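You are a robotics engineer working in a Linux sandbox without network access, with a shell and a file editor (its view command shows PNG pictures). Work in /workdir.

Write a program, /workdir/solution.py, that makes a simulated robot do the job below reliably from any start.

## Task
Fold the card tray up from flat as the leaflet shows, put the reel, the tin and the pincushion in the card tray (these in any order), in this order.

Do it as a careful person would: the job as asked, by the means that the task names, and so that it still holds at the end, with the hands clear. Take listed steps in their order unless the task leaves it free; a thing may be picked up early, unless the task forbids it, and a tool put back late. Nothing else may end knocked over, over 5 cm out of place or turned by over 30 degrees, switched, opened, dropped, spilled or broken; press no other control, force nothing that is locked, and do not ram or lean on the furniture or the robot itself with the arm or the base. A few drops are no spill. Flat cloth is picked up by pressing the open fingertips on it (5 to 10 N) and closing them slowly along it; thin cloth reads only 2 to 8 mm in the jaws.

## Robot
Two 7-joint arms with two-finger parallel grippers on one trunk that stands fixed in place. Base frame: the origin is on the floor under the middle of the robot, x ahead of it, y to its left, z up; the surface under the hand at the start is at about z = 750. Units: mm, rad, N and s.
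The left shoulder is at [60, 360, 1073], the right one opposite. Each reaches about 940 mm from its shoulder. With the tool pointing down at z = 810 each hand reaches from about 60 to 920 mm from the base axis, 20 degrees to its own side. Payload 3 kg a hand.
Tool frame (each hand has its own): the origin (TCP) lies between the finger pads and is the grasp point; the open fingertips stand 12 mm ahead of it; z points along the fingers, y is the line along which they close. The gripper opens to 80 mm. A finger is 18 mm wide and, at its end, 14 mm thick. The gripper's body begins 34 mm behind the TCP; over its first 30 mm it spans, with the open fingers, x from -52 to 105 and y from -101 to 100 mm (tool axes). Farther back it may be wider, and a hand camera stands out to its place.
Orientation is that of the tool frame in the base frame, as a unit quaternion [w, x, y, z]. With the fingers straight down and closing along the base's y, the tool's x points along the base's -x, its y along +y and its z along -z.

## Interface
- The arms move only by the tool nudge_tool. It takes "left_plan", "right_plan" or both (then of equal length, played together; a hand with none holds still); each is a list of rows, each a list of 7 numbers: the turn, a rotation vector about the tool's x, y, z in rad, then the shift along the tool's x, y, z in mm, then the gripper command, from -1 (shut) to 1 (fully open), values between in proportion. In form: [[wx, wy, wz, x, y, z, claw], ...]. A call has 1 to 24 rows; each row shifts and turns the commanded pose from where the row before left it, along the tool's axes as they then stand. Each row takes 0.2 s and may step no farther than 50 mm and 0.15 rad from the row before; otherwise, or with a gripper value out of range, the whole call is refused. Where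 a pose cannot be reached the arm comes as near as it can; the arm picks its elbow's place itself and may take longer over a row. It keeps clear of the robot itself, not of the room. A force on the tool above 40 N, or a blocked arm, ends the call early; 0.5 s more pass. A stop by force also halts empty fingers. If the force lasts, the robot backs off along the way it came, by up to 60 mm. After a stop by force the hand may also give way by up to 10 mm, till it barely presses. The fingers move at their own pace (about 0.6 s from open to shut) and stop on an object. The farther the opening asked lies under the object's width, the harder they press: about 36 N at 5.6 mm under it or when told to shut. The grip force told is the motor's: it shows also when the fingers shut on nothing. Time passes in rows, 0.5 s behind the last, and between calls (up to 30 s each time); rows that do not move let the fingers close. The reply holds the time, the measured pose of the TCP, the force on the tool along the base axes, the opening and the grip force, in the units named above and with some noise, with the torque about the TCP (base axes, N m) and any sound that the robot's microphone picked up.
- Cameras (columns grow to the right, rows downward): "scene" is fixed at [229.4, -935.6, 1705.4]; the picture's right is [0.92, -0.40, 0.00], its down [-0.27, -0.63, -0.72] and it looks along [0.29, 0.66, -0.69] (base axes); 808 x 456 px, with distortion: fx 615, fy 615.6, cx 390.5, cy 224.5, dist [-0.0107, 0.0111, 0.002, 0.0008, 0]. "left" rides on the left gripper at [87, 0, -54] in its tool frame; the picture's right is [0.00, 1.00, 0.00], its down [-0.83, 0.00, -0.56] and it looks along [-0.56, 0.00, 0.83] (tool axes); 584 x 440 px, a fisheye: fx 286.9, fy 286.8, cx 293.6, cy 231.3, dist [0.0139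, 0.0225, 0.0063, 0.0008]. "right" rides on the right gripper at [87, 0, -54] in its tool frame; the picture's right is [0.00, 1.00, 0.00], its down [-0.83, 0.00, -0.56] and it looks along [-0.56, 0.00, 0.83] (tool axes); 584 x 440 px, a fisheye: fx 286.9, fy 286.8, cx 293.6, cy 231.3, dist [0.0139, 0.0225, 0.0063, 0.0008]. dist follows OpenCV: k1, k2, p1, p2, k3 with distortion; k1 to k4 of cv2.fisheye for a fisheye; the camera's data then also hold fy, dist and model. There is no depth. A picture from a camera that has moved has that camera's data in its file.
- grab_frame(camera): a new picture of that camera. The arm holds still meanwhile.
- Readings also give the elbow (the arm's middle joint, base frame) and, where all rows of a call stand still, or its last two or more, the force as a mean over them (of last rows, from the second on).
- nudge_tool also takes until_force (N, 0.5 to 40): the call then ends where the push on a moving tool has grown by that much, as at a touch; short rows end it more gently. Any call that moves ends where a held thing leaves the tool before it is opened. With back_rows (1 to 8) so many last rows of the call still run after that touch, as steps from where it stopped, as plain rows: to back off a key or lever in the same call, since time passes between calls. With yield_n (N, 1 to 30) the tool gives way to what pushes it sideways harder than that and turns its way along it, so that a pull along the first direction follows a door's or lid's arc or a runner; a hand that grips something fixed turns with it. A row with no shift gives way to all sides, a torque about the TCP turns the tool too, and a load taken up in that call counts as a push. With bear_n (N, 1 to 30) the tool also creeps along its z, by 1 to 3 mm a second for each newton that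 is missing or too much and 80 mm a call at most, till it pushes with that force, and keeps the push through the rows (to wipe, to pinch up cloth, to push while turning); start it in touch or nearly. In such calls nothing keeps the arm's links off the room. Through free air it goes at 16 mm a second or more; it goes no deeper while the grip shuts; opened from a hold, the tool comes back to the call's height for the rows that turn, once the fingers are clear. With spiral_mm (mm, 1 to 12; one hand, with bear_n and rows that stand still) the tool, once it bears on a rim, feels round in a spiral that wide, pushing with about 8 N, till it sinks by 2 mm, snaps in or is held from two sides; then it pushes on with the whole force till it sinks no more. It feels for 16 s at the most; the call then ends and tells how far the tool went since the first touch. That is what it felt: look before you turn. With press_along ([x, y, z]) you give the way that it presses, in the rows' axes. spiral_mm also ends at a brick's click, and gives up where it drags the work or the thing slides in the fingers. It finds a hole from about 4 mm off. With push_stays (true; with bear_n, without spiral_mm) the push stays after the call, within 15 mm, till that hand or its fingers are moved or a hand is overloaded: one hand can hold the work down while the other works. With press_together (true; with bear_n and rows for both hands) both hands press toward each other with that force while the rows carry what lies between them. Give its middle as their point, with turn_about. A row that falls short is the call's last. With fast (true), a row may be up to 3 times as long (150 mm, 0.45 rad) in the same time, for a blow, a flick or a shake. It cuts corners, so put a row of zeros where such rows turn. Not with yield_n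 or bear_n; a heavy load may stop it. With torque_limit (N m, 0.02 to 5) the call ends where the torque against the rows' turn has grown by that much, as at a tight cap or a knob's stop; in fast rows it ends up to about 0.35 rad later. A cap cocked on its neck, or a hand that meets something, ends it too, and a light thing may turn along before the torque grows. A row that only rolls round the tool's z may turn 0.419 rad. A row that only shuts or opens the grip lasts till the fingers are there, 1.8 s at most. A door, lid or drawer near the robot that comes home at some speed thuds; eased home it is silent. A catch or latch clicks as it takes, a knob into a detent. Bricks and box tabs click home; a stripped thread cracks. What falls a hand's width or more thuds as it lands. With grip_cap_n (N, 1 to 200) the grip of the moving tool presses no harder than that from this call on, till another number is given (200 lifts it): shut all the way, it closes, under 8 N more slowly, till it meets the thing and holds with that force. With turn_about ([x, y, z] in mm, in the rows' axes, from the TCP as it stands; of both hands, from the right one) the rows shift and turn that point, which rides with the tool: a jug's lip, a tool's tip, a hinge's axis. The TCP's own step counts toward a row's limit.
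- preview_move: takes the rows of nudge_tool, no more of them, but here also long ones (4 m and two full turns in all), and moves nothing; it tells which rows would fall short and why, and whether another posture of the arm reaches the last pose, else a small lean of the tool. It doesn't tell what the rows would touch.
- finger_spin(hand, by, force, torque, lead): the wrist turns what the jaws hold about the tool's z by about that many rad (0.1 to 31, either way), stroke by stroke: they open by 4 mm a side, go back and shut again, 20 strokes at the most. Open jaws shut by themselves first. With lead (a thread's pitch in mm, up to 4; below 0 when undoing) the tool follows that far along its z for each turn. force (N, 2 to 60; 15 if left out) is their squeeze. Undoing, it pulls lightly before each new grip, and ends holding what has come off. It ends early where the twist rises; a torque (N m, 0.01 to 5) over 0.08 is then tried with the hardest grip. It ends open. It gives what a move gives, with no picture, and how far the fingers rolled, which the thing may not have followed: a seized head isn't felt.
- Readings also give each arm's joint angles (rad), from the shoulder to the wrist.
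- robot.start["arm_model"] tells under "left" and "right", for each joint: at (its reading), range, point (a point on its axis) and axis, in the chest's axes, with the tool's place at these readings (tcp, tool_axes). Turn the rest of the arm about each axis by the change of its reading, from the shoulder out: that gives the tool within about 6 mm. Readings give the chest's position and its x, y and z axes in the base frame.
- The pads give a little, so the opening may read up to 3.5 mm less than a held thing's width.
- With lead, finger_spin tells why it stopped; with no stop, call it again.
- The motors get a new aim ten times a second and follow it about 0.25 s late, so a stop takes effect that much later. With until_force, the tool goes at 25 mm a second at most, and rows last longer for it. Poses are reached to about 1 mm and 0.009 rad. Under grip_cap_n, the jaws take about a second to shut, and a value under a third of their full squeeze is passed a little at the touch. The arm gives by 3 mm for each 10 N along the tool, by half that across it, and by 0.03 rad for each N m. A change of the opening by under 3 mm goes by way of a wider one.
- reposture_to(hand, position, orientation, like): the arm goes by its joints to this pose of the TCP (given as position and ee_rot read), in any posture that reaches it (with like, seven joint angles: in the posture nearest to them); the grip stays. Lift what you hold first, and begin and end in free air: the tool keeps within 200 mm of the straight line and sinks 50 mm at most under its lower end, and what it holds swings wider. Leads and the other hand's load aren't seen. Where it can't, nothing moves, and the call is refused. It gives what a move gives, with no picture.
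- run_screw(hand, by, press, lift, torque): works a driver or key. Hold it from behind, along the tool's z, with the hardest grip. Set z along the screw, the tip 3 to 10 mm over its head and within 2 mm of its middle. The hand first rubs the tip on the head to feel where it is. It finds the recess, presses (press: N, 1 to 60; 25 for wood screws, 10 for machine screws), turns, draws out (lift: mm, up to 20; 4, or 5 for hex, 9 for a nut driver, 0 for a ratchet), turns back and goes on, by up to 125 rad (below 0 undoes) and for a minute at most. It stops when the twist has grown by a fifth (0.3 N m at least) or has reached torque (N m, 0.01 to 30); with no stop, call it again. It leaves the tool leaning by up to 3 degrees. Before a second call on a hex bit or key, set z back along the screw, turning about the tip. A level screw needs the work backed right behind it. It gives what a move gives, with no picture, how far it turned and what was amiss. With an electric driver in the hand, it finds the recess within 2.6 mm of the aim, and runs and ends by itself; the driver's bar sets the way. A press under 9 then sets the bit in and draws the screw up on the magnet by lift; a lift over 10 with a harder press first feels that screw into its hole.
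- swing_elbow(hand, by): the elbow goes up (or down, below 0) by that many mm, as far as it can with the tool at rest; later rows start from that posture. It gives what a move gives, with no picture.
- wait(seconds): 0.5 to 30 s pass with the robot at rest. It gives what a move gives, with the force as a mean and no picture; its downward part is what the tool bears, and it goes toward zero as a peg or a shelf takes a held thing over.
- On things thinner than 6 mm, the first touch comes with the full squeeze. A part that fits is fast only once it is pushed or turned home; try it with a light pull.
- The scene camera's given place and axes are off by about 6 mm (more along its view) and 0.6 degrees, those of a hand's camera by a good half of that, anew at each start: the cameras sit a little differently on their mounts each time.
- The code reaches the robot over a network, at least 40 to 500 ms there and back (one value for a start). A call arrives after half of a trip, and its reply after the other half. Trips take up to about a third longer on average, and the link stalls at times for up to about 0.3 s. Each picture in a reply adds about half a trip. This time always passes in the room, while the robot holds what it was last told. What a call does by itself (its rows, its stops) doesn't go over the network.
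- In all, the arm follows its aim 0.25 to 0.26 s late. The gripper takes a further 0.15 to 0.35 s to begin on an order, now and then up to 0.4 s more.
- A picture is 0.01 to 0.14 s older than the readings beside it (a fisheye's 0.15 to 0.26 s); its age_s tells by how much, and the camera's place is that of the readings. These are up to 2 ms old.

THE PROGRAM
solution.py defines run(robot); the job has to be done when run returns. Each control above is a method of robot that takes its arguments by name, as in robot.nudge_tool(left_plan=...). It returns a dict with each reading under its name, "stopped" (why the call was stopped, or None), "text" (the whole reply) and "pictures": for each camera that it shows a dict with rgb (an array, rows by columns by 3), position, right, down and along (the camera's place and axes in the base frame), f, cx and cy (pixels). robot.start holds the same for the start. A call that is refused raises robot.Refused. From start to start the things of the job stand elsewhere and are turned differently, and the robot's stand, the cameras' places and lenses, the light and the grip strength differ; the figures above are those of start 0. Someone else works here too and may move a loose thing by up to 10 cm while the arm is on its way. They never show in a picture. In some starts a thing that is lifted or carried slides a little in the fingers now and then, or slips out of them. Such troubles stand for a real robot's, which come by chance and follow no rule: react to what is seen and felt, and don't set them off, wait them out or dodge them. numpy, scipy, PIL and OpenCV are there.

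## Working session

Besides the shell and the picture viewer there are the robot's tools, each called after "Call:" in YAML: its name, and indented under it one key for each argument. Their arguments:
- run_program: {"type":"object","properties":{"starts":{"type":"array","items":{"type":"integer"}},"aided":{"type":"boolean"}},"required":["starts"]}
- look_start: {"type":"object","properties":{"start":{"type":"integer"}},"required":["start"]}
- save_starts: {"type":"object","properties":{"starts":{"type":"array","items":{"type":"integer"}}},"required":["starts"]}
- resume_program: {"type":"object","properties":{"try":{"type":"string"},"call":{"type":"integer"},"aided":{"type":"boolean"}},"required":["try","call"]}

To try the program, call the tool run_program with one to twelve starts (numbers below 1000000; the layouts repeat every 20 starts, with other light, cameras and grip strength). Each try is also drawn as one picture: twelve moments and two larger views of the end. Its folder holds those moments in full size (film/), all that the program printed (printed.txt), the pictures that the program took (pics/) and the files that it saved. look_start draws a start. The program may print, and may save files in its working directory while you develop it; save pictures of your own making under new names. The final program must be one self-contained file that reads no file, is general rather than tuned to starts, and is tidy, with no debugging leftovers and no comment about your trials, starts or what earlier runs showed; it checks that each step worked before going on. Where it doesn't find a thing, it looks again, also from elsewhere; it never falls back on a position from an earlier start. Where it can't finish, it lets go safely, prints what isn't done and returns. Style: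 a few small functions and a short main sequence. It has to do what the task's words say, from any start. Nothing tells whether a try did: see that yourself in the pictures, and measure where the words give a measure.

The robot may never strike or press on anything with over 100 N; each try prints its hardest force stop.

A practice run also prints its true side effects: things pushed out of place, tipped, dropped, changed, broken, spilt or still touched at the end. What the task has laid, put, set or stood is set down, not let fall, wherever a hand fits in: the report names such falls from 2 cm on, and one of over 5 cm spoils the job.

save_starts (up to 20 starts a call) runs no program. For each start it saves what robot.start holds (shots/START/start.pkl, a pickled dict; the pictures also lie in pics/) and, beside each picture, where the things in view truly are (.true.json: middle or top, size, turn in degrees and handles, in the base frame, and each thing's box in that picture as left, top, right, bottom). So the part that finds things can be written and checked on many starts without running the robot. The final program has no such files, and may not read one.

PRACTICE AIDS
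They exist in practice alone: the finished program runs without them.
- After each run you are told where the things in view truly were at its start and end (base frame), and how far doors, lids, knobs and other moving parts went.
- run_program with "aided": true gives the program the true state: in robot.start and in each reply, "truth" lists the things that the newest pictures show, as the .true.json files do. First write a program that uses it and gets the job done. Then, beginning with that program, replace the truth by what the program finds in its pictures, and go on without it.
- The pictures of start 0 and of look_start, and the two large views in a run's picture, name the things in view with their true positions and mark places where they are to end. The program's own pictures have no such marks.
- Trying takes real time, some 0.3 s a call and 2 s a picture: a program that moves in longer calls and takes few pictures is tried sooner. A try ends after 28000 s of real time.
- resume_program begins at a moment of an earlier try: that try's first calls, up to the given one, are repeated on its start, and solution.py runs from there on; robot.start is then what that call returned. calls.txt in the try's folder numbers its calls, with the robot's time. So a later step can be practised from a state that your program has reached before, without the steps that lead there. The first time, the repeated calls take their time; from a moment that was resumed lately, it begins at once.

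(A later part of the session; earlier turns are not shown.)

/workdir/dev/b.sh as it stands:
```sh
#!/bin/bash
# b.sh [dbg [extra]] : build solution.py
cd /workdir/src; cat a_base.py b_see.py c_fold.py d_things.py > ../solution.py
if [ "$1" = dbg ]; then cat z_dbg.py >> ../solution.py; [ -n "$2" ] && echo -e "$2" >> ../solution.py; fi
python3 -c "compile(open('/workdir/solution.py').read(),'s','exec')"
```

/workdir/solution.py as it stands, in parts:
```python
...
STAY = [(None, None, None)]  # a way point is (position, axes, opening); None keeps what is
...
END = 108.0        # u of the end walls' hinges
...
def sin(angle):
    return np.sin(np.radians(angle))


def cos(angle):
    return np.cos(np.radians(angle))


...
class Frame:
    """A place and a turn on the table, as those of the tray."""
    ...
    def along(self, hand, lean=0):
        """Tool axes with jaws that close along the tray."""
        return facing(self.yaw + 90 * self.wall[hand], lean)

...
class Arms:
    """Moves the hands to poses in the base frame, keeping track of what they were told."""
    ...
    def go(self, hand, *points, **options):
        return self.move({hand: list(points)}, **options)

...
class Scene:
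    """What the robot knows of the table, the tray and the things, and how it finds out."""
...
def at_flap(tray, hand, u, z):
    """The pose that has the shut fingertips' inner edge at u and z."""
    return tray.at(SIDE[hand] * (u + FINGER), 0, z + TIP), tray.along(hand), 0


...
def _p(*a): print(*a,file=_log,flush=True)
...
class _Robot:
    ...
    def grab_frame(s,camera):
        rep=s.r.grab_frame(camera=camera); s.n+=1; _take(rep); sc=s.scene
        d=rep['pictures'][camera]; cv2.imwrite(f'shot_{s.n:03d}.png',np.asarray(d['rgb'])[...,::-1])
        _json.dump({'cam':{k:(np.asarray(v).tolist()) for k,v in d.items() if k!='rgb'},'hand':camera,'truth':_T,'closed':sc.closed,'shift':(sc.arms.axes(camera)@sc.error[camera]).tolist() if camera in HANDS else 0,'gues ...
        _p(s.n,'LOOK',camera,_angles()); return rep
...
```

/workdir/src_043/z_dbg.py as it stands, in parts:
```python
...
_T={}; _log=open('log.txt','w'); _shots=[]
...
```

```bash
cd /workdir; L=runs/050_start12/log.txt; n=$(grep -n "===== close_end" $L | tail -1 | cut -d: -f1); sed -n "$n,+70p" $L | grep -v SHOWS | cut -c1-250; grep -B14 -A8 "not in the jaws" $L | cut -c1-200
```

```text
===== close_end ['right'] t 458.1 {'reel': array([ 480. , -398.5]), 'tin': array([ 584., -308.]), 'pincushion': array([464. , 350.8])}
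276 travel<look  l* p[  1.   -0.9 200.6] F[ 0.2  0.1 -1. ] w80.0 e642 | r* p[-286.8 -199.9  229.4] F[-0.3 -1.1  0. ] w67.4 e645 
277 grab<look  l* p[  1.4  -0.8 200.4] F[ 0.  -0.2 -0.2] w80.0 e642 | r p[-286.5 -199.7  229.1] F[ 0.2  0.6 -0.2] w67.4 e645 
278 LOOK left BW=84 FW=85 LBE=89 LFE=89 LIW=92 LOW=89 LWT=86 RBE=71 RFE=79
   FIT 15 [412.6  63.6] 56.6 0.62  err [0.6 2. ] 0.6
279 travel<hold_wall  l* p[ 79.4  72.1 131.1] F[-0.1  0.3 -0.4] w59.8 e645 | r* p[-233.2   -2.3  137.1] F[ 0.6 -0.2 -0.5] w0.0 e647 
280 reposture left [0.79, -0.09, -0.29, 2.77, -0.06, 0.47, -1.59] -> [0.53, -0.09, -0.01, 2.78, 0.0, 0.46, -1.64] err [-0.1  0.6  0.1] dt 1.3  
281 hold_wall<close_end  l* p[79.3 73.9 86.3] F[-0.2  0.3  0. ] w59.8 e635 | r p[-233.5   -1.9  137.4] F[-0.9 -0.   0.7] w0.0 e647 
282 lower<hold_wall {'until_force': 8} l* p[78.3 67.5 32.9] F[ 0.4  0.1 -0.2] w59.8 e605 | r p[-233.5   -2.   137.3] F[-0.9 -0.5  0.4] w0.0 e647 
283 hold_wall<close_end  l* p[78.3 67.5 32.9] F[ 0.4 -0.7  1.4] w2.7 e605 | r p[-233.4   -1.9  137.3] F[-0.1  0.   1.3] w0.0 e647 
284 keep_down<hold_wall {'bear_n': 14, 'push_stays': True} l* p[78.3 67.2 32.6] F[-0.5  4.4 13.1] w2.7 e605 | r p[-233.7   -1.9  137.6] F[-0.2 -0.8 -0.2] w0.0 e647 
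285 start_flap<close_end  l p[78.4 67.  32.5] F[-1.   2.9 12.3] w2.7 e607 | r* p[-248.7    1.4   67. ] F[-0.2  0.1  0. ] w0.0 e640 
286 lower<start_flap {'until_force': 8} l p[78.1 66.9 32. ] F[-1.7  1.6 12.6] w2.7 e607 | r* p[-249.1    1.5   17.3] F[1.4 0.3 0.7] w0.0 e613 
287 touch_table<start_flap {'until_force': 2} l p[78.2 66.9 32. ] F[-1.9  1.2 14.6] w2.7 e607 | r* p[-250.8    2.4   10.3] F[0.1 0.7 0.2] w0.0 e605 
288 touch_table<start_flap  l p[78.3 66.8 32. ] F[-0.4  1.2 12.3] w2.7 e607 | r* p[-251.1    2.2   12.1] F[-0.9 -0.2 -0.6] w0.0 e608 
289 press<start_flap {'bear_n': 6} l p[78.5 66.7 31.9] F[ 2.   2.8 16.2] w2.7 e607 | r* p[-242.1    2.1   11.8] F[-6.6 -1.8 -0.3] w0.0 e605 
290 press<start_flap {'bear_n': 9} l p[79.5 66.9 32. ] F[ 4.3  2.1 13.4] w2.7 e606 | r* p[-237.5    2.7   33.2] F[-7.2 -1.2  1.2] w0.0 e623 
291 press<start_flap {'bear_n': 9} l p[79.6 66.8 31.9] F[ 7.2  2.  15. ] w2.7 e606 | r* p[-226.1    2.3   51.3] F[-5.9 -0.3  3. ] w0.0 e628 
292 press<start_flap {'bear_n': 9} l p[79.6 66.8 31.7] F[ 6.3  2.4 14. ] w2.7 e605 | r* p[-210.3    2.4   63.9] F[-5.3 -0.   4.4] w0.0 e632 
293 start_flap<close_end  l p[78.9 66.4 31.5] F[ 3.2  2.2 13.7] w2.7 e608 | r* p[-255.6    2.2   34.9] F[ 0.  -0.6 -0.3] w0.0 e626 
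294 raise_flap<close_end  l p[78.5 66.2 31.4] F[ 2.4  2.  13.5] w2.7 e608 | r* p[-240.3    0.7   16.9] F[-3.1 -1.9  1.2] w0.0 e610 
295 raise_flap<close_end  l p[78.3 66.1 31.3] F[-0.2  3.4 16.1] w2.7 e608 | r* p[-117.7    0.5  112.9] F[-0.5 -1.2 -0.4] w0.0 e630 
296 raise_flap<close_end  l p[78.4 66.  31.2] F[-0.9  2.1 15. ] w2.7 e604 | r* p[-87.4   0.7 113.9] F[ 0.8 -0.1  1.2] w0.0 e622 
297 raise_flap<close_end  l p[78.4 66.  31.2] F[-1.2  2.2 14.4] w2.7 e604 | r* p[-110.    -0.7   81.3] F[0.1 0.3 0.6] w59.7 e588 
298 raise_flap<close_end  l p[78.5 66.1 31.1] F[-0.5 -0.5 14.5] w2.7 e605 | r* p[-95.6   0.5  70.8] F[ 0.6 -0.6 -0.1] w46.5 e577 
299 tuck_flap<close_end  l p[78.5 65.7 31. ] F[ 0.5 -0.6 13.4] w2.7 e608 | r* p[-94.1  -0.9  64.6] F[ 0.1 -0.8  2.5] w42.3 e587 
300 tuck_flap<close_end  l p[78.1 65.1 30.9] F[ 0.1 -0.8 12.7] w2.7 e608 | r* p[-93.6  -1.8  58.8] F[-0.5 -2.5 14.9] w34.8 e598 
301 tuck_flap<close_end  l p[78.1 65.1 30.8] F[-0.7 -0.6 14.6] w2.7 e608 | r* p[-95.8  -1.8  55.6] F[ 0.9 -4.3 25.7] w23.1 e600 
302 tuck_flap<close_end  l p[78.2 65.3 30.8] F[ 0.4 -0.3 14.5] w2.7 e608 | r* p[-98.8  -2.5  53.3] F[ 0.6 -5.  23.2] w0.0 e597 
   TROUBLE the flap is not between the fingers
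303 let_go<let_go_safely {'grip_cap_n': 200} l p[78.2 65.3 30.8] F[ 1.  -0.6 13.8] w2.7 e608 | r* p[-100.4   -2.4   53.4] F[ 0.8 -3.6 12.2] w0.0 e596 
304 let_go<let_go_safely  l p[78.2 66.3 30.6] F[-0.3 -1.5 10.7] w2.7 e608 | r* p[-99.4 -11.3  48.6] F[ 0.1 -0.4  0.4] w0.0 e593 
305 rise<let_go  l p[78.2 66.4 30.6] F[ 0.9  1.  17.4] w2.7 e608 | r* p[-97.9 -12.9 140.9] F[-0.5  1.   0.5] w0.0 e634 
306 let_go<let_go_safely {'grip_cap_n': 200} l* p[78.4 67.7 30.4] F[ 0.5 -0.2  0.5] w22.7 e606 | r p[-97.9 -13.2 140.7] F[-0.6  0.1  0.6] w0.0 e634 
307 rise<let_go  l* p[ 78.5  66.2 137. ] F[0.2 0.  0.2] w22.7 e641 | r p[-97.9 -13.5 140.5] F[ 0.3 -0.1 -0.7] w0.0 e634 
308 travel<look  l* p[  0.7   0.2 202.1] F[0.4 0.1 0.1] w79.5 e642 | r* p[-287.3 -200.4  229.9] F[ 0.6  1.  -0.3] w0.0 e637 
309 reposture right [0.7, -0.47, -0.53, 2.75, -0.31, 0.83, 0.43] -> [0.2, -0.42, 0.0, 2.77, 0.0, 0.79, 0.2] err [ 0.  -0.2  0. ] dt 1.7  
310 grab<look  l* p[  0.5   0.3 201.8] F[-0.4  0.9 -0.5] w79.5 e642 | r p[-288.3 -199.2  229.9] F[-0.5 -0.1  0. ] w0.0 e642 
311 LOOK left BW=84 FW=91 LBE=89 LFE=89 LIW=92 LOW=89 LWT=86 RBE=72 RFE=82 ROW=4 RWT=8
   FIT 15 [411.   64.9] 57.1 0.54  err [0.3 1.3] 0.1
312 travel<hold_wall  l* p[ 76.6  74.6 130.8] F[-0.8 -0.8  0. ] w59.7 e646 | r* p[-234.8   -2.6  138.1] F[ 0.2  0.5 -1. ] w0.0 e648 
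313 hold_wall<close_end  l* p[77.4 75.1 86.1] F[ 0.5 -0.5  0.4] w59.7 e635 | r p[-234.9   -2.6  138.3] F[0.2 0.4 0.3] w0.0 e651 
314 lower<hold_wall {'until_force': 8} l* p[78.9 69.8 33.2] F[-0.4  0.  -0.3] w59.7 e609 | r p[-235.    -2.7  138.2] F[-0.2  0.3  0.1] w0.0 e651 
315 hold_wall<close_end  l* p[78.4 69.8 33.2] F[ 0.3  0.7 -0.1] w2.7 e609 | r p[-234.9   -2.7  138.2] F[ 0.6 -0.4  0.1] w0.0 e651 
316 keep_down<hold_wall {'bear_n': 14, 'push_stays': True} l* p[78.5 69.2 33.3] F[ 0.3  2.9 14. ] w2.7 e608 | r p[-235.    -2.6  138.3] F[-0.8 -0.6 -0.1] w0.0 e651 
317 start_flap<close_end  l p[78.5 69.1 33.2] F[-0.9  2.7 14. ] w2.7 e608 | r* p[-251.1    2.2   67.3] F[-0.1 -0.2 -0.3] w0.0 e641 
318 lower<start_flap {'until_force': 8} l p[78.6 68.8 33.1] F[-1.8  1.1 12.5] w2.7 e606 | r* p[-250.8   -0.5   17.4] F[-0.6  0.9 -0.3] w0.0 e612 
319 touch_table<start_flap {'until_force': 2} l p[78.8 68.7 33. ] F[-0.7  1.7 12. ] w2.7 e606 | r* p[-251.2   -0.4   11. ] F[ 0.4 -0.2 -0.6] w0.0 e609 
320 touch_table<start_flap  l p[78.8 68.7 32.9] F[-3.   3.3 15.7] w2.7 e606 | r* p[-251.1    0.7   12.4] F[ 0.4  0.  -0.3] w0.0 e607 
321 press<start_flap {'bear_n': 6} l p[79.1 68.5 32.7] F[ 1.7  1.  14.3] w2.7 e606 | r* p[-241.8    0.2   13.5] F[-4.1 -0.6  2.7] w0.0 e610 
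322 press<start_flap {'bear_n': 9} l p[79.1 68.5 32.7] F[ 2.2  2.1 13.5] w2.7 e606 | r* p[-229.7    0.3   33.6] F[-1.5 -1.9  1.8] w0.0 e624 
   TROUBLE the flap has slipped off the fingers
323 let_go<let_go_safely {'grip_cap_n': 200} l p[79.2 68.4 32.6] F[ 3.6  0.  11.7] w2.7 e608 | r* p[-229.9   -0.4   32.7] F[-1.8 -0.7  0.4] w0.0 e618 
324 rise<let_go  l p[79.1 68.5 32.6] F[ 2.2  0.7 10.6] w2.7 e608 | r* p[-231.8    0.3  139. ] F[-0.6  0.3  0.5] w0.0 e650 
325 let_go<let_go_safely {'grip_cap_n': 200} l* p[79.5 69.7 30.5] F[-0.1  0.5  0.6] w22.8 e606 | r p[-231.7    0.3  138.9] F[ 0.4 -0.3  0.1] w0.0 e650 
326 rise<let_go  l* p[ 78.1  70.  139. ] F[ 0.4 -0.4  0. ] w22.8 e648 | r p[-231.6    0.1  138.8] F[-1.3  0.5 -0.2] w0.0 e650 
327 travel<look  l* p[ -0.5   0.7 200.8] F[-0.  -0.4  0.5] w79.2 e642 | r* p[-293.2 -196.6  232.1] F[0.  0.5 0.3] w0.0 e647 
328 reposture left [0.41, -0.08, 0.29, 2.51, 0.04, 0.71, 0.1] -> [0.6, -0.08, 0.1, 2.51, 0.02, 0.71, 0.11] err [-0.1  0.5  0. ] dt 1.2  
329 grab<look  l* p[  0.3   0.4 199.9] F[0.3 0.5 0.1] w79.2 e643 | r p[-293.1 -196.3  231.9] F[-0.5 -0.2  0. ] w0.0 e647 
330 LOOK left BW=84 FW=90 LBE=89 LFE=89 LIW=92 LOW=89 LWT=86 RBE=72 RFE=82 ROW=7 RWT=11
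   FIT 15 [408.9  68.2] 57.7 0.54  err [0.4 1.6] 0.7
331 travel<hold_wall  l* p[ 77.8  72.7 130.2] F[-0.5 -1.1  0.5] w59.8 e646 | r* p[-232.6   -3.5  135.5] F[-0.9  0.9  0. ] w0.0 e650 
41 LOOK left 
   SHOWS pincushion True [464.  350.8] err [1.  4.8] 
===== set_aside ['reel'] t 51.6 {'reel': array([ 388.6, -326.3]), 'tin': array([ 584., -308.]), 'pincushion': array([464. , 350.8])}
42 travel<look  l p[337.6 178.9 198.9] F[ 0.2 -0.2  0.1] w80.1 e650 | r* p[-298.2  -66.6  201.3] F[0.  1.  0.2] w80.0 e642 
43 grab<look  l p[337.6 178.9 198.9] F[ 0.5 -0.4  0. ] w80.1 e650 | r* p[-298.1  -66.6  201.4] F[0.1 0.  0. ] w80.0 e642 
44 LOOK right 
   SHOWS reel True [ 388.1 -329.3] err [ 0.1 -0.3] 
45 travel<pick_up  l p[337.6 178.9 198.9] F[-0.3  0.4 -0.5] w80.1 e650 | r* p[-300.9  -66.5  125.9] F[-0.1  0.5 -0.4] w63.9 e650 
46 grab<pick_up  l p[337.5 178.8 198.9] F[ 0.1 -0.2  0.7] w80.1 e650 | r* p[-300.9  -66.5  125.9] F[ 0.1  0.3 -0.3] w63.9 e650 
47 LOOK right 
   SHOWS reel True [ 388.6 -329.3] err [ 0.6 -0.3] 
48 pick_up<set_aside  l p[337.3 179.1 199. ] F[-0.2 -0.   0. ] w80.1 e650 | r* p[-300.3  -67.3   77.6] F[-0.2 -0.2  0. ] w63.9 e640 
49 lower<pick_up {'until_force': 8} l p[337.5 178.7 198.8] F[0.4 0.5 0.5] w80.1 e650 | r* p[-300.9  -67.6   33.4] F[ 0.5  0.3 -0.1] w63.9 e621 
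50 pick_up<set_aside  l p[337.5 178.8 198.9] F[-0.2  0.9 -0.3] w80.1 e650 | r* p[-301.5  -67.3   33.5] F[ 0.5 -0.7 -0.4] w0.0 e621 
   TROUBLE the reel is not in the jaws
51 let_go<let_go_safely {'grip_cap_n': 200} l* p[337.5 178.9 199.9] F[ 0.5 -0.1  0.4] w80.1 e650 | r* p[-301.5  -67.4   33.5] F[-0.7 -0.   0. ] w0.0 e621 
52 rise<let_go  l* p[337.4 178.7 199.8] F[-0.6  0.6 -0.1] w80.1 e650 | r* p[-302.   -65.3  140.2] F[-0.7  0.2  0.2] w0.0 e650 
53 travel<look  l p[337.3 178.8 199.9] F[-1.1 -1.   0.2] w80.1 e650 | r* p[-300.7  -67.5  198.4] F[ 0.5 -0.2  0.1] w79.5 e640 
54 grab<look  l p[337.4 178.9 199.9] F[-0.3 -0.1  0.4] w80.1 e650 | r* p[-300.7  -67.5  198.3] F[ 1.5  0.7 -0.2] w79.5 e640 
55 LOOK right 
   SHOWS reel True [ 465.3 -390. ] err [-0.7 -1. ] 
56 travel<look  l p[337.5 178.9 199.9] F[ 0.  -0.4 -0.9] w80.1 e650 | r* p[-318.5 -164.1  197.8] F[-0.2  0.1 -0.3] w79.5 e648 
57 grab<look  l p[337.5 178.9 199.9] F[-1.1  0.2 -0.1] w80.1 e650 | r* p[-318.4 -163.7  197.9] F[-0.2 -0.3 -0.1] w79.5 e648 
```

```bash
cd /workdir; cat > dev/x4.py <<'E'
def _run0(robot):
    scene=Scene(Arms(robot))
    for c in ('scene','left','right'): robot.grab_frame(camera=c)
    _p({n[10:]:(t.get('now'),t['centre']) for n,t in _T.items() if 'card' in n})
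E
dev/b.sh dbg; cat dev/x4.py >> solution.py; cat dev/x1.py | head -30; grep -h "raise_flap<close_end" runs/04[6-8]*/log.txt runs/050*/log.txt | grep -E "\* p\[ ?-?2[34]" | sed -E 's/.*(l|r)\* (p[^w]*).*/\1 \2/'
```

```text
def truth_tray(scene):
    scene.look('left',scene.tray.centre,scene.tray.yaw+90); t=_T['card tray']; scene.tray=Frame(t['centre'],t['yaw']); _p('TRAY',t['centre'],t['yaw']); return scene.tray
def slide(scene,spot,N,step,lift=6):
    arms=scene.arms; tray=scene.tray; _p('===== slide',N,step,spot.centre,spot.yaw)
    def beside_ear(frame, hand, u, z):
        return frame.at(SIDE[hand] * u, 90, z), frame.across(hand, -2), 0
    arms.travel({h: beside_ear(tray, h, 190, 140) for h in HANDS})
    arms.both(lambda h: [beside_ear(tray, h, 183, 65)])
    arms.lower({h: [beside_ear(tray, h, 183, 18)] for h in HANDS})
    for hand in HANDS:
        touch_table(arms, hand)
    clamp(arms, tray.near, -SIDE[tray.near] * tray.u, 8, 350)
    arms.both(lambda h: STAY*2+[arms.shifted(h,UP*lift)]+STAY*2, step=1.5, bear_n=9, press_together=True)
    arms.both(lambda h: STAY*5, bear_n=N, press_together=True)
    tray=Frame(tray.at(np.mean([tray.local(arms.position(h))[0] for h in HANDS]),0,0),tray.yaw)
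    grips = {h: tray.local(arms.aim[h][0]) for h in HANDS}
    arms.both(lambda h: [(f.at(*grips[h]), f.across(h, -2), None) for f in tray.route(spot)] + STAY * 2, step=step,
              bear_n=N, press_together=True,resume=1)
    scene.tray = spot
    arms.both(lambda h: STAY, bear_n=N, press_together=True)
    arms.both(lambda h: [beside_ear(spot, h, 188, 20), beside_ear(spot, h, 192, 140)], step=20, resume=1)
    truth_tray(scene)
def _run0(robot):
    scene=Scene(Arms(robot)); t=_T['card tray']; scene.tray=Frame(t['centre'],t['yaw'])
    slide(scene,Frame((550,0),55),16,10)
    slide(scene,Frame((500,0),125),16,10)
    slide(scene,Frame((580,-20),80),16,20)
    slide(scene,Frame((480,20),55),12,7)
l p[240.7  -0.4  14.7] F[-1.   0.   0.6] 
r p[-240.3   -0.5   14.5] F[-1.7 -0.6  1. ] 
r p[-240.9    0.5   15.4] F[-1.7 -0.1  0.5] 
l p[241.5   0.3  14.7] F[ 2.6 -0.8 -0.9] 
l p[240.9   0.6  14.3] F[1.  0.7 0.1] 
l p[240.7   1.   17.1] F[0.2 0.8 0.4] 
l p[240.6  -0.8  16. ] F[ 1.3 -0.3  1.1] 
l p[240.2   1.5  15.7] F[ 1.  -0.8  0.4] 
l p[241.3   0.4  16.8] F[ 0.1 -0.9 -0.4] 
r p[-240.8   -0.5   15.1] F[-0.9  0.6  0.8] 
l p[241.1   0.6  15.6] F[ 0.8 -0.6  0. ] 
l p[241.3  -0.3  16.1] F[1.4 0.2 1.2] 
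r p[-240.5   -0.2   15.5] F[ 0.1 -0.6 -0.3] 
r p[-242.4    2.    15. ] F[-4.5 -0.4  1.9] 
l p[240.7  -0.5  15.3] F[ 1.2 -0.1 -0.9] 
l p[241.1   0.8  15.7] F[ 0.3 -0.3  0.2] 
r p[-240.3    0.7   16.9] F[-3.1 -1.9  1.2] 
l p[242.7   0.2  15.9] F[1.3 0.4 0.2] 
r p[-241.1    0.6   16. ] F[-0.4  0.9  0.1] 
r p[-240.7    0.9   15.7] F[-0.  -0.6  0.6] 
```

Call:
resume_program:
  try: "050_start12"
  call: 293
  aided: true

```text
start 12: the program crashed; ended at 492 s after 3 calls; force stops 2, the hardest at 40 N; side effects: kit tray front is still touched; picture: runs/051_start12/film.png
truly, at the start (base frame, mm): card tray middle [468.0, -33.0, 751.0], turned -118.0 degrees; reel middle [388.0, -329.0, 774.0], turned 157.0 degrees; card tray inside top [472.0, -34.0, 753.0], turned -118.0 degrees; tin middle [591.0, -314.0, 764.0], turned -74.0 degrees; pincushion middle [503.0, 308.0, 767.0], turned 132.0 degrees; leaflet middle [755.0, 85.0, 883.0], turned -90.0 degrees; card tray left wall top middle [548.0, 118.0, 751.0], turned to 0.0 degrees (shut 90.0, open 0.0); card tray left outer wall middle [533.0, 89.0, 751.0], turned to 0.0 degrees (shut 90.0, open 0.0); card tray left inner wall middle [563.0, 146.0, 751.0], turned to 0.0 degrees (shut 90.0, open 0.0); card tray left back ear middle [615.0, 42.0, 751.0], turned to 0.0 degrees (shut 90.0, open 0.0); card tray left front ear middle [448.0, 131.0, 751.0], turned to 0.0 degrees (shut 90.0, open 0.0); card tray right back ear middle [489.0, -196.0, 751.0], turned to 0.0 degrees (shut 90.0, open 0.0); card tray back wall middle [553.0, -77.0, 751.0], turned to 0.0 degrees (shut 90.0, open 0.0); card tray front wall middle [384.0, 12.0, 751.0], turned to 0.0 degrees (shut 90.0, open 0.0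); card tray right wall top middle [389.0, -183.0, 751.0], turned to 0.0 degrees (shut 90.0, open 0.0); card tray right inner wall middle [374.0, -211.0, 751.0], turned to 0.0 degrees (shut 90.0, open 0.0)
truly, at the end (base frame, mm): card tray middle [413.0, 63.0, 752.0], turned -123.0 degrees; reel middle [480.0, -398.0, 774.0], turned 156.0 degrees; card tray inside top [416.0, 61.0, 753.0], turned -123.0 degrees; tin middle [591.0, -314.0, 764.0], turned -74.0 degrees; card tray right inner wall middle [304.0, -103.0, 765.0], turned to 16.3 degrees (shut 90.0, open 0.0); card tray left inner wall middle [469.0, 148.0, 781.0], turned to 92.4 degrees (shut 90.0, open 0.0); card tray left outer wall middle [473.0, 154.0, 781.0], turned to 89.5 degrees (shut 90.0, open 0.0); card tray left wall top middle [471.0, 152.0, 810.0], turned to 86.8 degrees (shut 90.0, open 0.0); card tray front wall middle [357.0, 100.0, 781.0], turned to 89.9 degrees (shut 90.0, open 0.0); card tray right wall top middle [320.0, -79.0, 752.0], turned to 8.9 degrees (shut 90.0, open 0.0); card tray left back ear middle [504.0, 130.0, 782.0], turned to 89.5 degrees (shut 90.0, open 0.0); card tray right outer wall middle [338.0, -52.0, 752.0], turned to 0.0 degrees (shut 90.0, open 0.0); card tray right back ear middle [385.0, -55.0, 782.0], turned to 71.7 degrees (shut 90.0, open 0.0); card tray right front ear middle [322.0, -8.0, 779.0], turned to 79.7 degrees (shut 90.0, open 0.0); card tray back wall middle [471.0, 26.0, 781.0], turned to 84.6 degrees (shut 90.0, open 0.0); leaflet middle [755.0, 85.0, 883.0], turned -90.0 degrees
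truly, parts that move: card tray left wall top turns from 90 (shut) to 0 (open) degrees: 0 at the start, 0 to 91.4 on the way, 86.8 at the end; card tray left outer wall turns from 90 (shut) to 0 (open) degrees: 0 at the start, 0 to 90.4 on the way, 89.5 at the end; card tray left inner wall turns from 90 (shut) to 0 (open) degrees: 0 at the start, 0 to 111.3 on the way, 92.4 at the end; card tray left back ear turns from 90 (shut) to 0 (open) degrees: 0 at the start, -6.7 to 152.9 on the way, 89.5 at the end; card tray left front ear turns from 90 (shut) to 0 (open) degrees: 0 at the start, -8.3 to 152.7 on the way, 89.6 at the end; card tray right back ear turns from 90 (shut) to 0 (open) degrees: 0 at the start, -6.7 to 149.9 on the way, 71.7 at the end; card tray back wall turns from 90 (shut) to 0 (open) degrees: 0 at the start, 0 to 140.2 on the way, 84.6 at the end; card tray front wall turns from 90 (shut) to 0 (open) degrees: 0 at the start, 0 to 141.2 on the way, 89.9 at the end
Traceback (most recent call last):
  File "solution.py", line 1167, in run
    def run(robot): _run0(_Robot(robot))
                    ~~~~~^^^^^^^^^^^^^^^
  File "solution.py", line 1171, in _run0
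    _p({n[10:]:(t.get('now'),t['centre']) for n,t in _T.items() if 'card' in n})
                             ~^^^^^^^^^^
KeyError: 'centre'
```

Call:
resume_program:
  try: "050_start19"
  call: 243
  aided: true

```text
start 19: the program crashed; ended at 452 s after 3 calls; force stops 0; side effects: kit tray left front ear is still touched; kit tray left back ear is still touched; kit tray right side is still touched; kit tray right inner is still touched; picture: runs/052_start19/film.png
truly, at the start (base frame, mm): card tray middle [469.0, 57.0, 751.0], turned -71.0 degrees; reel middle [433.0, -280.0, 774.0], turned 157.0 degrees; card tray inside top [473.0, 59.0, 753.0], turned -71.0 degrees; tin middle [354.0, -244.0, 764.0], turned -71.0 degrees; pincushion middle [462.0, 339.0, 767.0], turned 63.0 degrees; card tray left back ear middle [513.0, 216.0, 751.0], turned to 0.0 degrees (shut 90.0, open 0.0); card tray back wall middle [559.0, 89.0, 751.0], turned to 0.0 degrees (shut 90.0, open 0.0); card tray left outer wall middle [423.0, 187.0, 751.0], turned to 0.0 degrees (shut 90.0, open 0.0); card tray left wall top middle [413.0, 218.0, 751.0], turned to 0.0 degrees (shut 90.0, open 0.0); card tray left inner wall middle [402.0, 248.0, 751.0], turned to 0.0 degrees (shut 90.0, open 0.0); card tray right inner wall middle [535.0, -133.0, 751.0], turned to 0.0 degrees (shut 90.0, open 0.0); leaflet middle [748.0, 42.0, 883.0], turned -92.0 degrees; card tray right wall top middle [525.0, -103.0, 751.0], turned to 0.0 degrees (shut 90.0, open 0.0); card tray left front ear middle [335.0, 154.0, 751.0], turned to 0.0 degrees (shut 90.0, open 0.0); card tray right outer wall middle [514.0, -72.0, 751.0], turned to 0.0 degrees (shut 90.0, open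 0.0); card tray front wall middle [378.0, 26.0, 751.0], turned to 0.0 degrees (shut 90.0, open 0.0)
truly, at the end (base frame, mm): card tray middle [413.0, -66.0, 751.0], turned -51.0 degrees; card tray inside top [416.0, -64.0, 753.0], turned -51.0 degrees; tin middle [354.0, -244.0, 764.0], turned -71.0 degrees; pincushion middle [481.0, 362.0, 767.0], turned 63.0 degrees; card tray right inner wall middle [477.0, -145.0, 784.0], turned to 119.6 degrees (shut 90.0, open 0.0); card tray right outer wall middle [481.0, -150.0, 781.0], turned to 90.4 degrees (shut 90.0, open 0.0); card tray right wall top middle [479.0, -147.0, 811.0], turned to 60.0 degrees (shut 90.0, open 0.0); card tray right front ear middle [449.0, -172.0, 781.0], turned to 90.0 degrees (shut 90.0, open 0.0); card tray right back ear middle [509.0, -123.0, 781.0], turned to 90.0 degrees (shut 90.0, open 0.0); card tray left front ear middle [315.0, -7.0, 781.0], turned to 83.6 degrees (shut 90.0, open 0.0); card tray left back ear middle [372.0, 46.0, 781.0], turned to 74.5 degrees (shut 90.0, open 0.0); card tray left outer wall middle [326.0, 40.0, 752.0], turned to 0.1 degrees (shut 90.0, open 0.0); card tray left wall top middle [306.0, 66.0, 752.0], turned to -0.0 degrees (shut 90.0, open 0.0); card tray left inner wall middle [286.0, 90.0, 752.0], turned to -0.0 degrees (shut 90.0, open 0.0); card tray front wall middle [360.0, -109.0, 781.0], turned to 86.5 degrees (shut 90.0, open 0.0); card tray back wall middle [466.0, -23.0, 781.0], turned to 86.7 degrees (shut 90.0, open 0.0)
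truly, parts that move: card tray left back ear turns from 90 (shut) to 0 (open) degrees: 0 at the start, -3.6 to 148.6 on the way, 74.5 at the end; card tray back wall turns from 90 (shut) to 0 (open) degrees: 0 at the start, 0 to 138.2 on the way, 86.7 at the end; card tray left outer wall turns from 90 (shut) to 0 (open) degrees: 0 at the start, 0 to 0.6 on the way, 0.1 at the end; card tray left wall top turns from 90 (shut) to 0 (open) degrees: 0 at the start, 0 to 0 on the way, -0 at the end; card tray left inner wall turns from 90 (shut) to 0 (open) degrees: 0 at the start, 0 to 0 on the way, -0 at the end; card tray right inner wall turns from 90 (shut) to 0 (open) degrees: 0 at the start, 0 to 129.1 on the way, 119.6 at the end; card tray right wall top turns from 90 (shut) to 0 (open) degrees: 0 at the start, 0 to 60 on the way, 60 at the end; card tray left front ear turns from 90 (shut) to 0 (open) degrees: 0 at the start, -6.5 to 159.4 on the way, 83.6 at the end
Traceback (most recent call last):
  File "solution.py", line 1167, in run
    def run(robot): _run0(_Robot(robot))
                    ~~~~~^^^^^^^^^^^^^^^
  File "solution.py", line 1171, in _run0
    _p({n[10:]:(t.get('now'),t['centre']) for n,t in _T.items() if 'card' in n})
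                             ~^^^^^^^^^^
KeyError: 'centre'
```

```bash
cd /workdir; cat > dev/x5.py <<'E'
def peek(robot,label):
    robot.grab_frame(camera='scene')
def _run0(robot):
    scene=Scene(Arms(robot)); arms=scene.arms; tray=scene.tray=Frame((412.6,63.6),56.6); hand='right'
    arms.aim['right']=(arms.aim['right'][0],tray.along(hand),0)
    def under_flap(angle):
        length = np.interp(angle, (8, 25), (120, 114))
        return at_flap(tray, hand, END + length * cos(angle), max(3, length * sin(angle) - 14))
    for p in [at_flap(tray, hand, 240, 3), at_flap(tray, hand, 227, 3)]+[under_flap(a) for a in range(12, 61, 8)]:
        arms.go(hand,p,*STAY*3,step=8); peek(robot,'')
E
dev/b.sh dbg; cat dev/x5.py >> solution.py; python3 - <<'E'
import json
d=json.load(open('/workdir/runs/050_start12/shot_278.json'))
for n,t in d['truth'].items():
    if 'right' in n or n=='card tray': print(n,t)
E
```

```text
card tray {'name': 'card tray', 'centre': [414.0, 62.0, 751.0], 'size': [216.0, 133.0, 3.0], 'yaw': -124.0, 'tilt': 0, 'foot_top_z': [750.0, 753.0]}
card tray right back ear {'name': 'card tray right back ear', 'centre': [385.0, -56.0, 782.0], 'handles': [[361.0, -49.0, 780.0]], 'moves': 'turns', 'axis': [-0.08, 0.05, -1.0], 'pivot': [413.0, -64.0, 781.0], 'now': 71.7, 'shut_open': [90.0, 0.0]}
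card tray right wall top {'name': 'card tray right wall top', 'centre': [320.0, -80.0, 752.0], 'moves': 'turns', 'axis': [-0.83, 0.55, 0.0], 'pivot': [322.0, -77.0, 752.0], 'now': -0.0, 'shut_open': [90.0, 0.0]}
card tray right inner wall {'name': 'card tray right inner wall', 'centre': [302.0, -108.0, 752.0], 'handles': [[290.0, -125.0, 752.0]], 'moves': 'turns', 'axis': [-0.82, 0.57, 0.0], 'pivot': [319.0, -84.0, 752.0], 'now': -0.0, 'shut_open': [90.0, 0.0], 'old': True}
card tray right outer wall {'name': 'card tray right outer wall', 'centre': [338.0, -53.0, 752.0], 'moves': 'turns', 'axis': [-0.83, 0.55, 0.0], 'pivot': [354.0, -28.0, 751.0], 'now': 0.6, 'shut_open': [90.0, 0.0]}
card tray right front ear {'name': 'card tray right front ear', 'centre': [320.0, -8.0, 782.0], 'handles': [[338.0, -25.0, 780.0]], 'moves': 'turns', 'axis': [-0.07, 0.05, 1.0], 'pivot': [298.0, 13.0, 781.0], 'now': 79.8, 'shut_open': [90.0, 0.0]}
```

Call:
resume_program:
  try: "050_start12"
  call: 293
  aided: true

```text
start 12: the program ran to its end; ended at 508 s after 18 calls; force stops 0; side effects: kit tray front is still touched; kit tray right inner is still touched; picture: runs/053_start12/film.png
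truly, at the start (base frame, mm): card tray middle [468.0, -33.0, 751.0], turned -118.0 degrees; reel middle [388.0, -329.0, 774.0], turned 157.0 degrees; card tray inside top [472.0, -34.0, 753.0], turned -118.0 degrees; tin middle [591.0, -314.0, 764.0], turned -74.0 degrees; pincushion middle [503.0, 308.0, 767.0], turned 132.0 degrees; leaflet middle [755.0, 85.0, 883.0], turned -90.0 degrees; card tray left wall top middle [548.0, 118.0, 751.0], turned to 0.0 degrees (shut 90.0, open 0.0); card tray left outer wall middle [533.0, 89.0, 751.0], turned to 0.0 degrees (shut 90.0, open 0.0); card tray left inner wall middle [563.0, 146.0, 751.0], turned to 0.0 degrees (shut 90.0, open 0.0); card tray left back ear middle [615.0, 42.0, 751.0], turned to 0.0 degrees (shut 90.0, open 0.0); card tray left front ear middle [448.0, 131.0, 751.0], turned to 0.0 degrees (shut 90.0, open 0.0); card tray right back ear middle [489.0, -196.0, 751.0], turned to 0.0 degrees (shut 90.0, open 0.0); card tray back wall middle [553.0, -77.0, 751.0], turned to 0.0 degrees (shut 90.0, open 0.0); card tray front wall middle [384.0, 12.0, 751.0], turned to 0.0 degrees (shut 90.0, open 0.0); card tray right wall top middle [389.0, -183.0, 751.0], turned to 0.0 degrees (shut 90.0, open 0.0); card tray right inner wall middle [374.0, -211.0, 751.0], turned to 0.0 degrees (shut 90.0, open 0.0)
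truly, at the end (base frame, mm): card tray middle [414.0, 63.0, 752.0], turned -123.0 degrees; reel middle [480.0, -398.0, 774.0], turned 156.0 degrees; card tray inside top [417.0, 61.0, 753.0], turned -123.0 degrees; tin middle [591.0, -314.0, 764.0], turned -74.0 degrees; card tray right inner wall middle [324.0, -74.0, 811.0], turned to 37.6 degrees (shut 90.0, open 0.0); card tray right wall top middle [325.0, -73.0, 780.0], turned to 28.2 degrees (shut 90.0, open 0.0); card tray left inner wall middle [469.0, 148.0, 781.0], turned to 92.5 degrees (shut 90.0, open 0.0); card tray left outer wall middle [473.0, 154.0, 781.0], turned to 89.5 degrees (shut 90.0, open 0.0); card tray left wall top middle [471.0, 151.0, 810.0], turned to 86.8 degrees (shut 90.0, open 0.0); card tray front wall middle [357.0, 100.0, 781.0], turned to 88.8 degrees (shut 90.0, open 0.0); card tray right outer wall middle [340.0, -50.0, 765.0], turned to 25.4 degrees (shut 90.0, open 0.0); card tray right back ear middle [386.0, -55.0, 783.0], turned to 72.5 degrees (shut 90.0, open 0.0); card tray right front ear middle [323.0, -8.0, 781.0], turned to 81.6 degrees (shut 90.0, open 0.0); card tray left back ear middle [504.0, 130.0, 782.0], turned to 89.6 degrees (shut 90.0, open 0.0); card tray back wall middle [472.0, 25.0, 781.0], turned to 84.3 degrees (shut 90.0, open 0.0); leaflet middle [755.0, 85.0, 883.0], turned -90.0 degrees
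truly, parts that move: card tray left wall top turns from 90 (shut) to 0 (open) degrees: 0 at the start, 0 to 86.8 on the way, 86.8 at the end; card tray left outer wall turns from 90 (shut) to 0 (open) degrees: 0 at the start, 0 to 89.5 on the way, 89.5 at the end; card tray left inner wall turns from 90 (shut) to 0 (open) degrees: 0 at the start, 0 to 92.5 on the way, 92.5 at the end; card tray left back ear turns from 90 (shut) to 0 (open) degrees: 0 at the start, 0 to 89.6 on the way, 89.6 at the end; card tray left front ear turns from 90 (shut) to 0 (open) degrees: 0 at the start, 0 to 89.6 on the way, 89.6 at the end; card tray right back ear turns from 90 (shut) to 0 (open) degrees: 0 at the start, 0 to 72.5 on the way, 72.5 at the end; card tray back wall turns from 90 (shut) to 0 (open) degrees: 0 at the start, 0 to 84.6 on the way, 84.3 at the end; card tray front wall turns from 90 (shut) to 0 (open) degrees: 0 at the start, 0 to 89.9 on the way, 88.8 at the end
```

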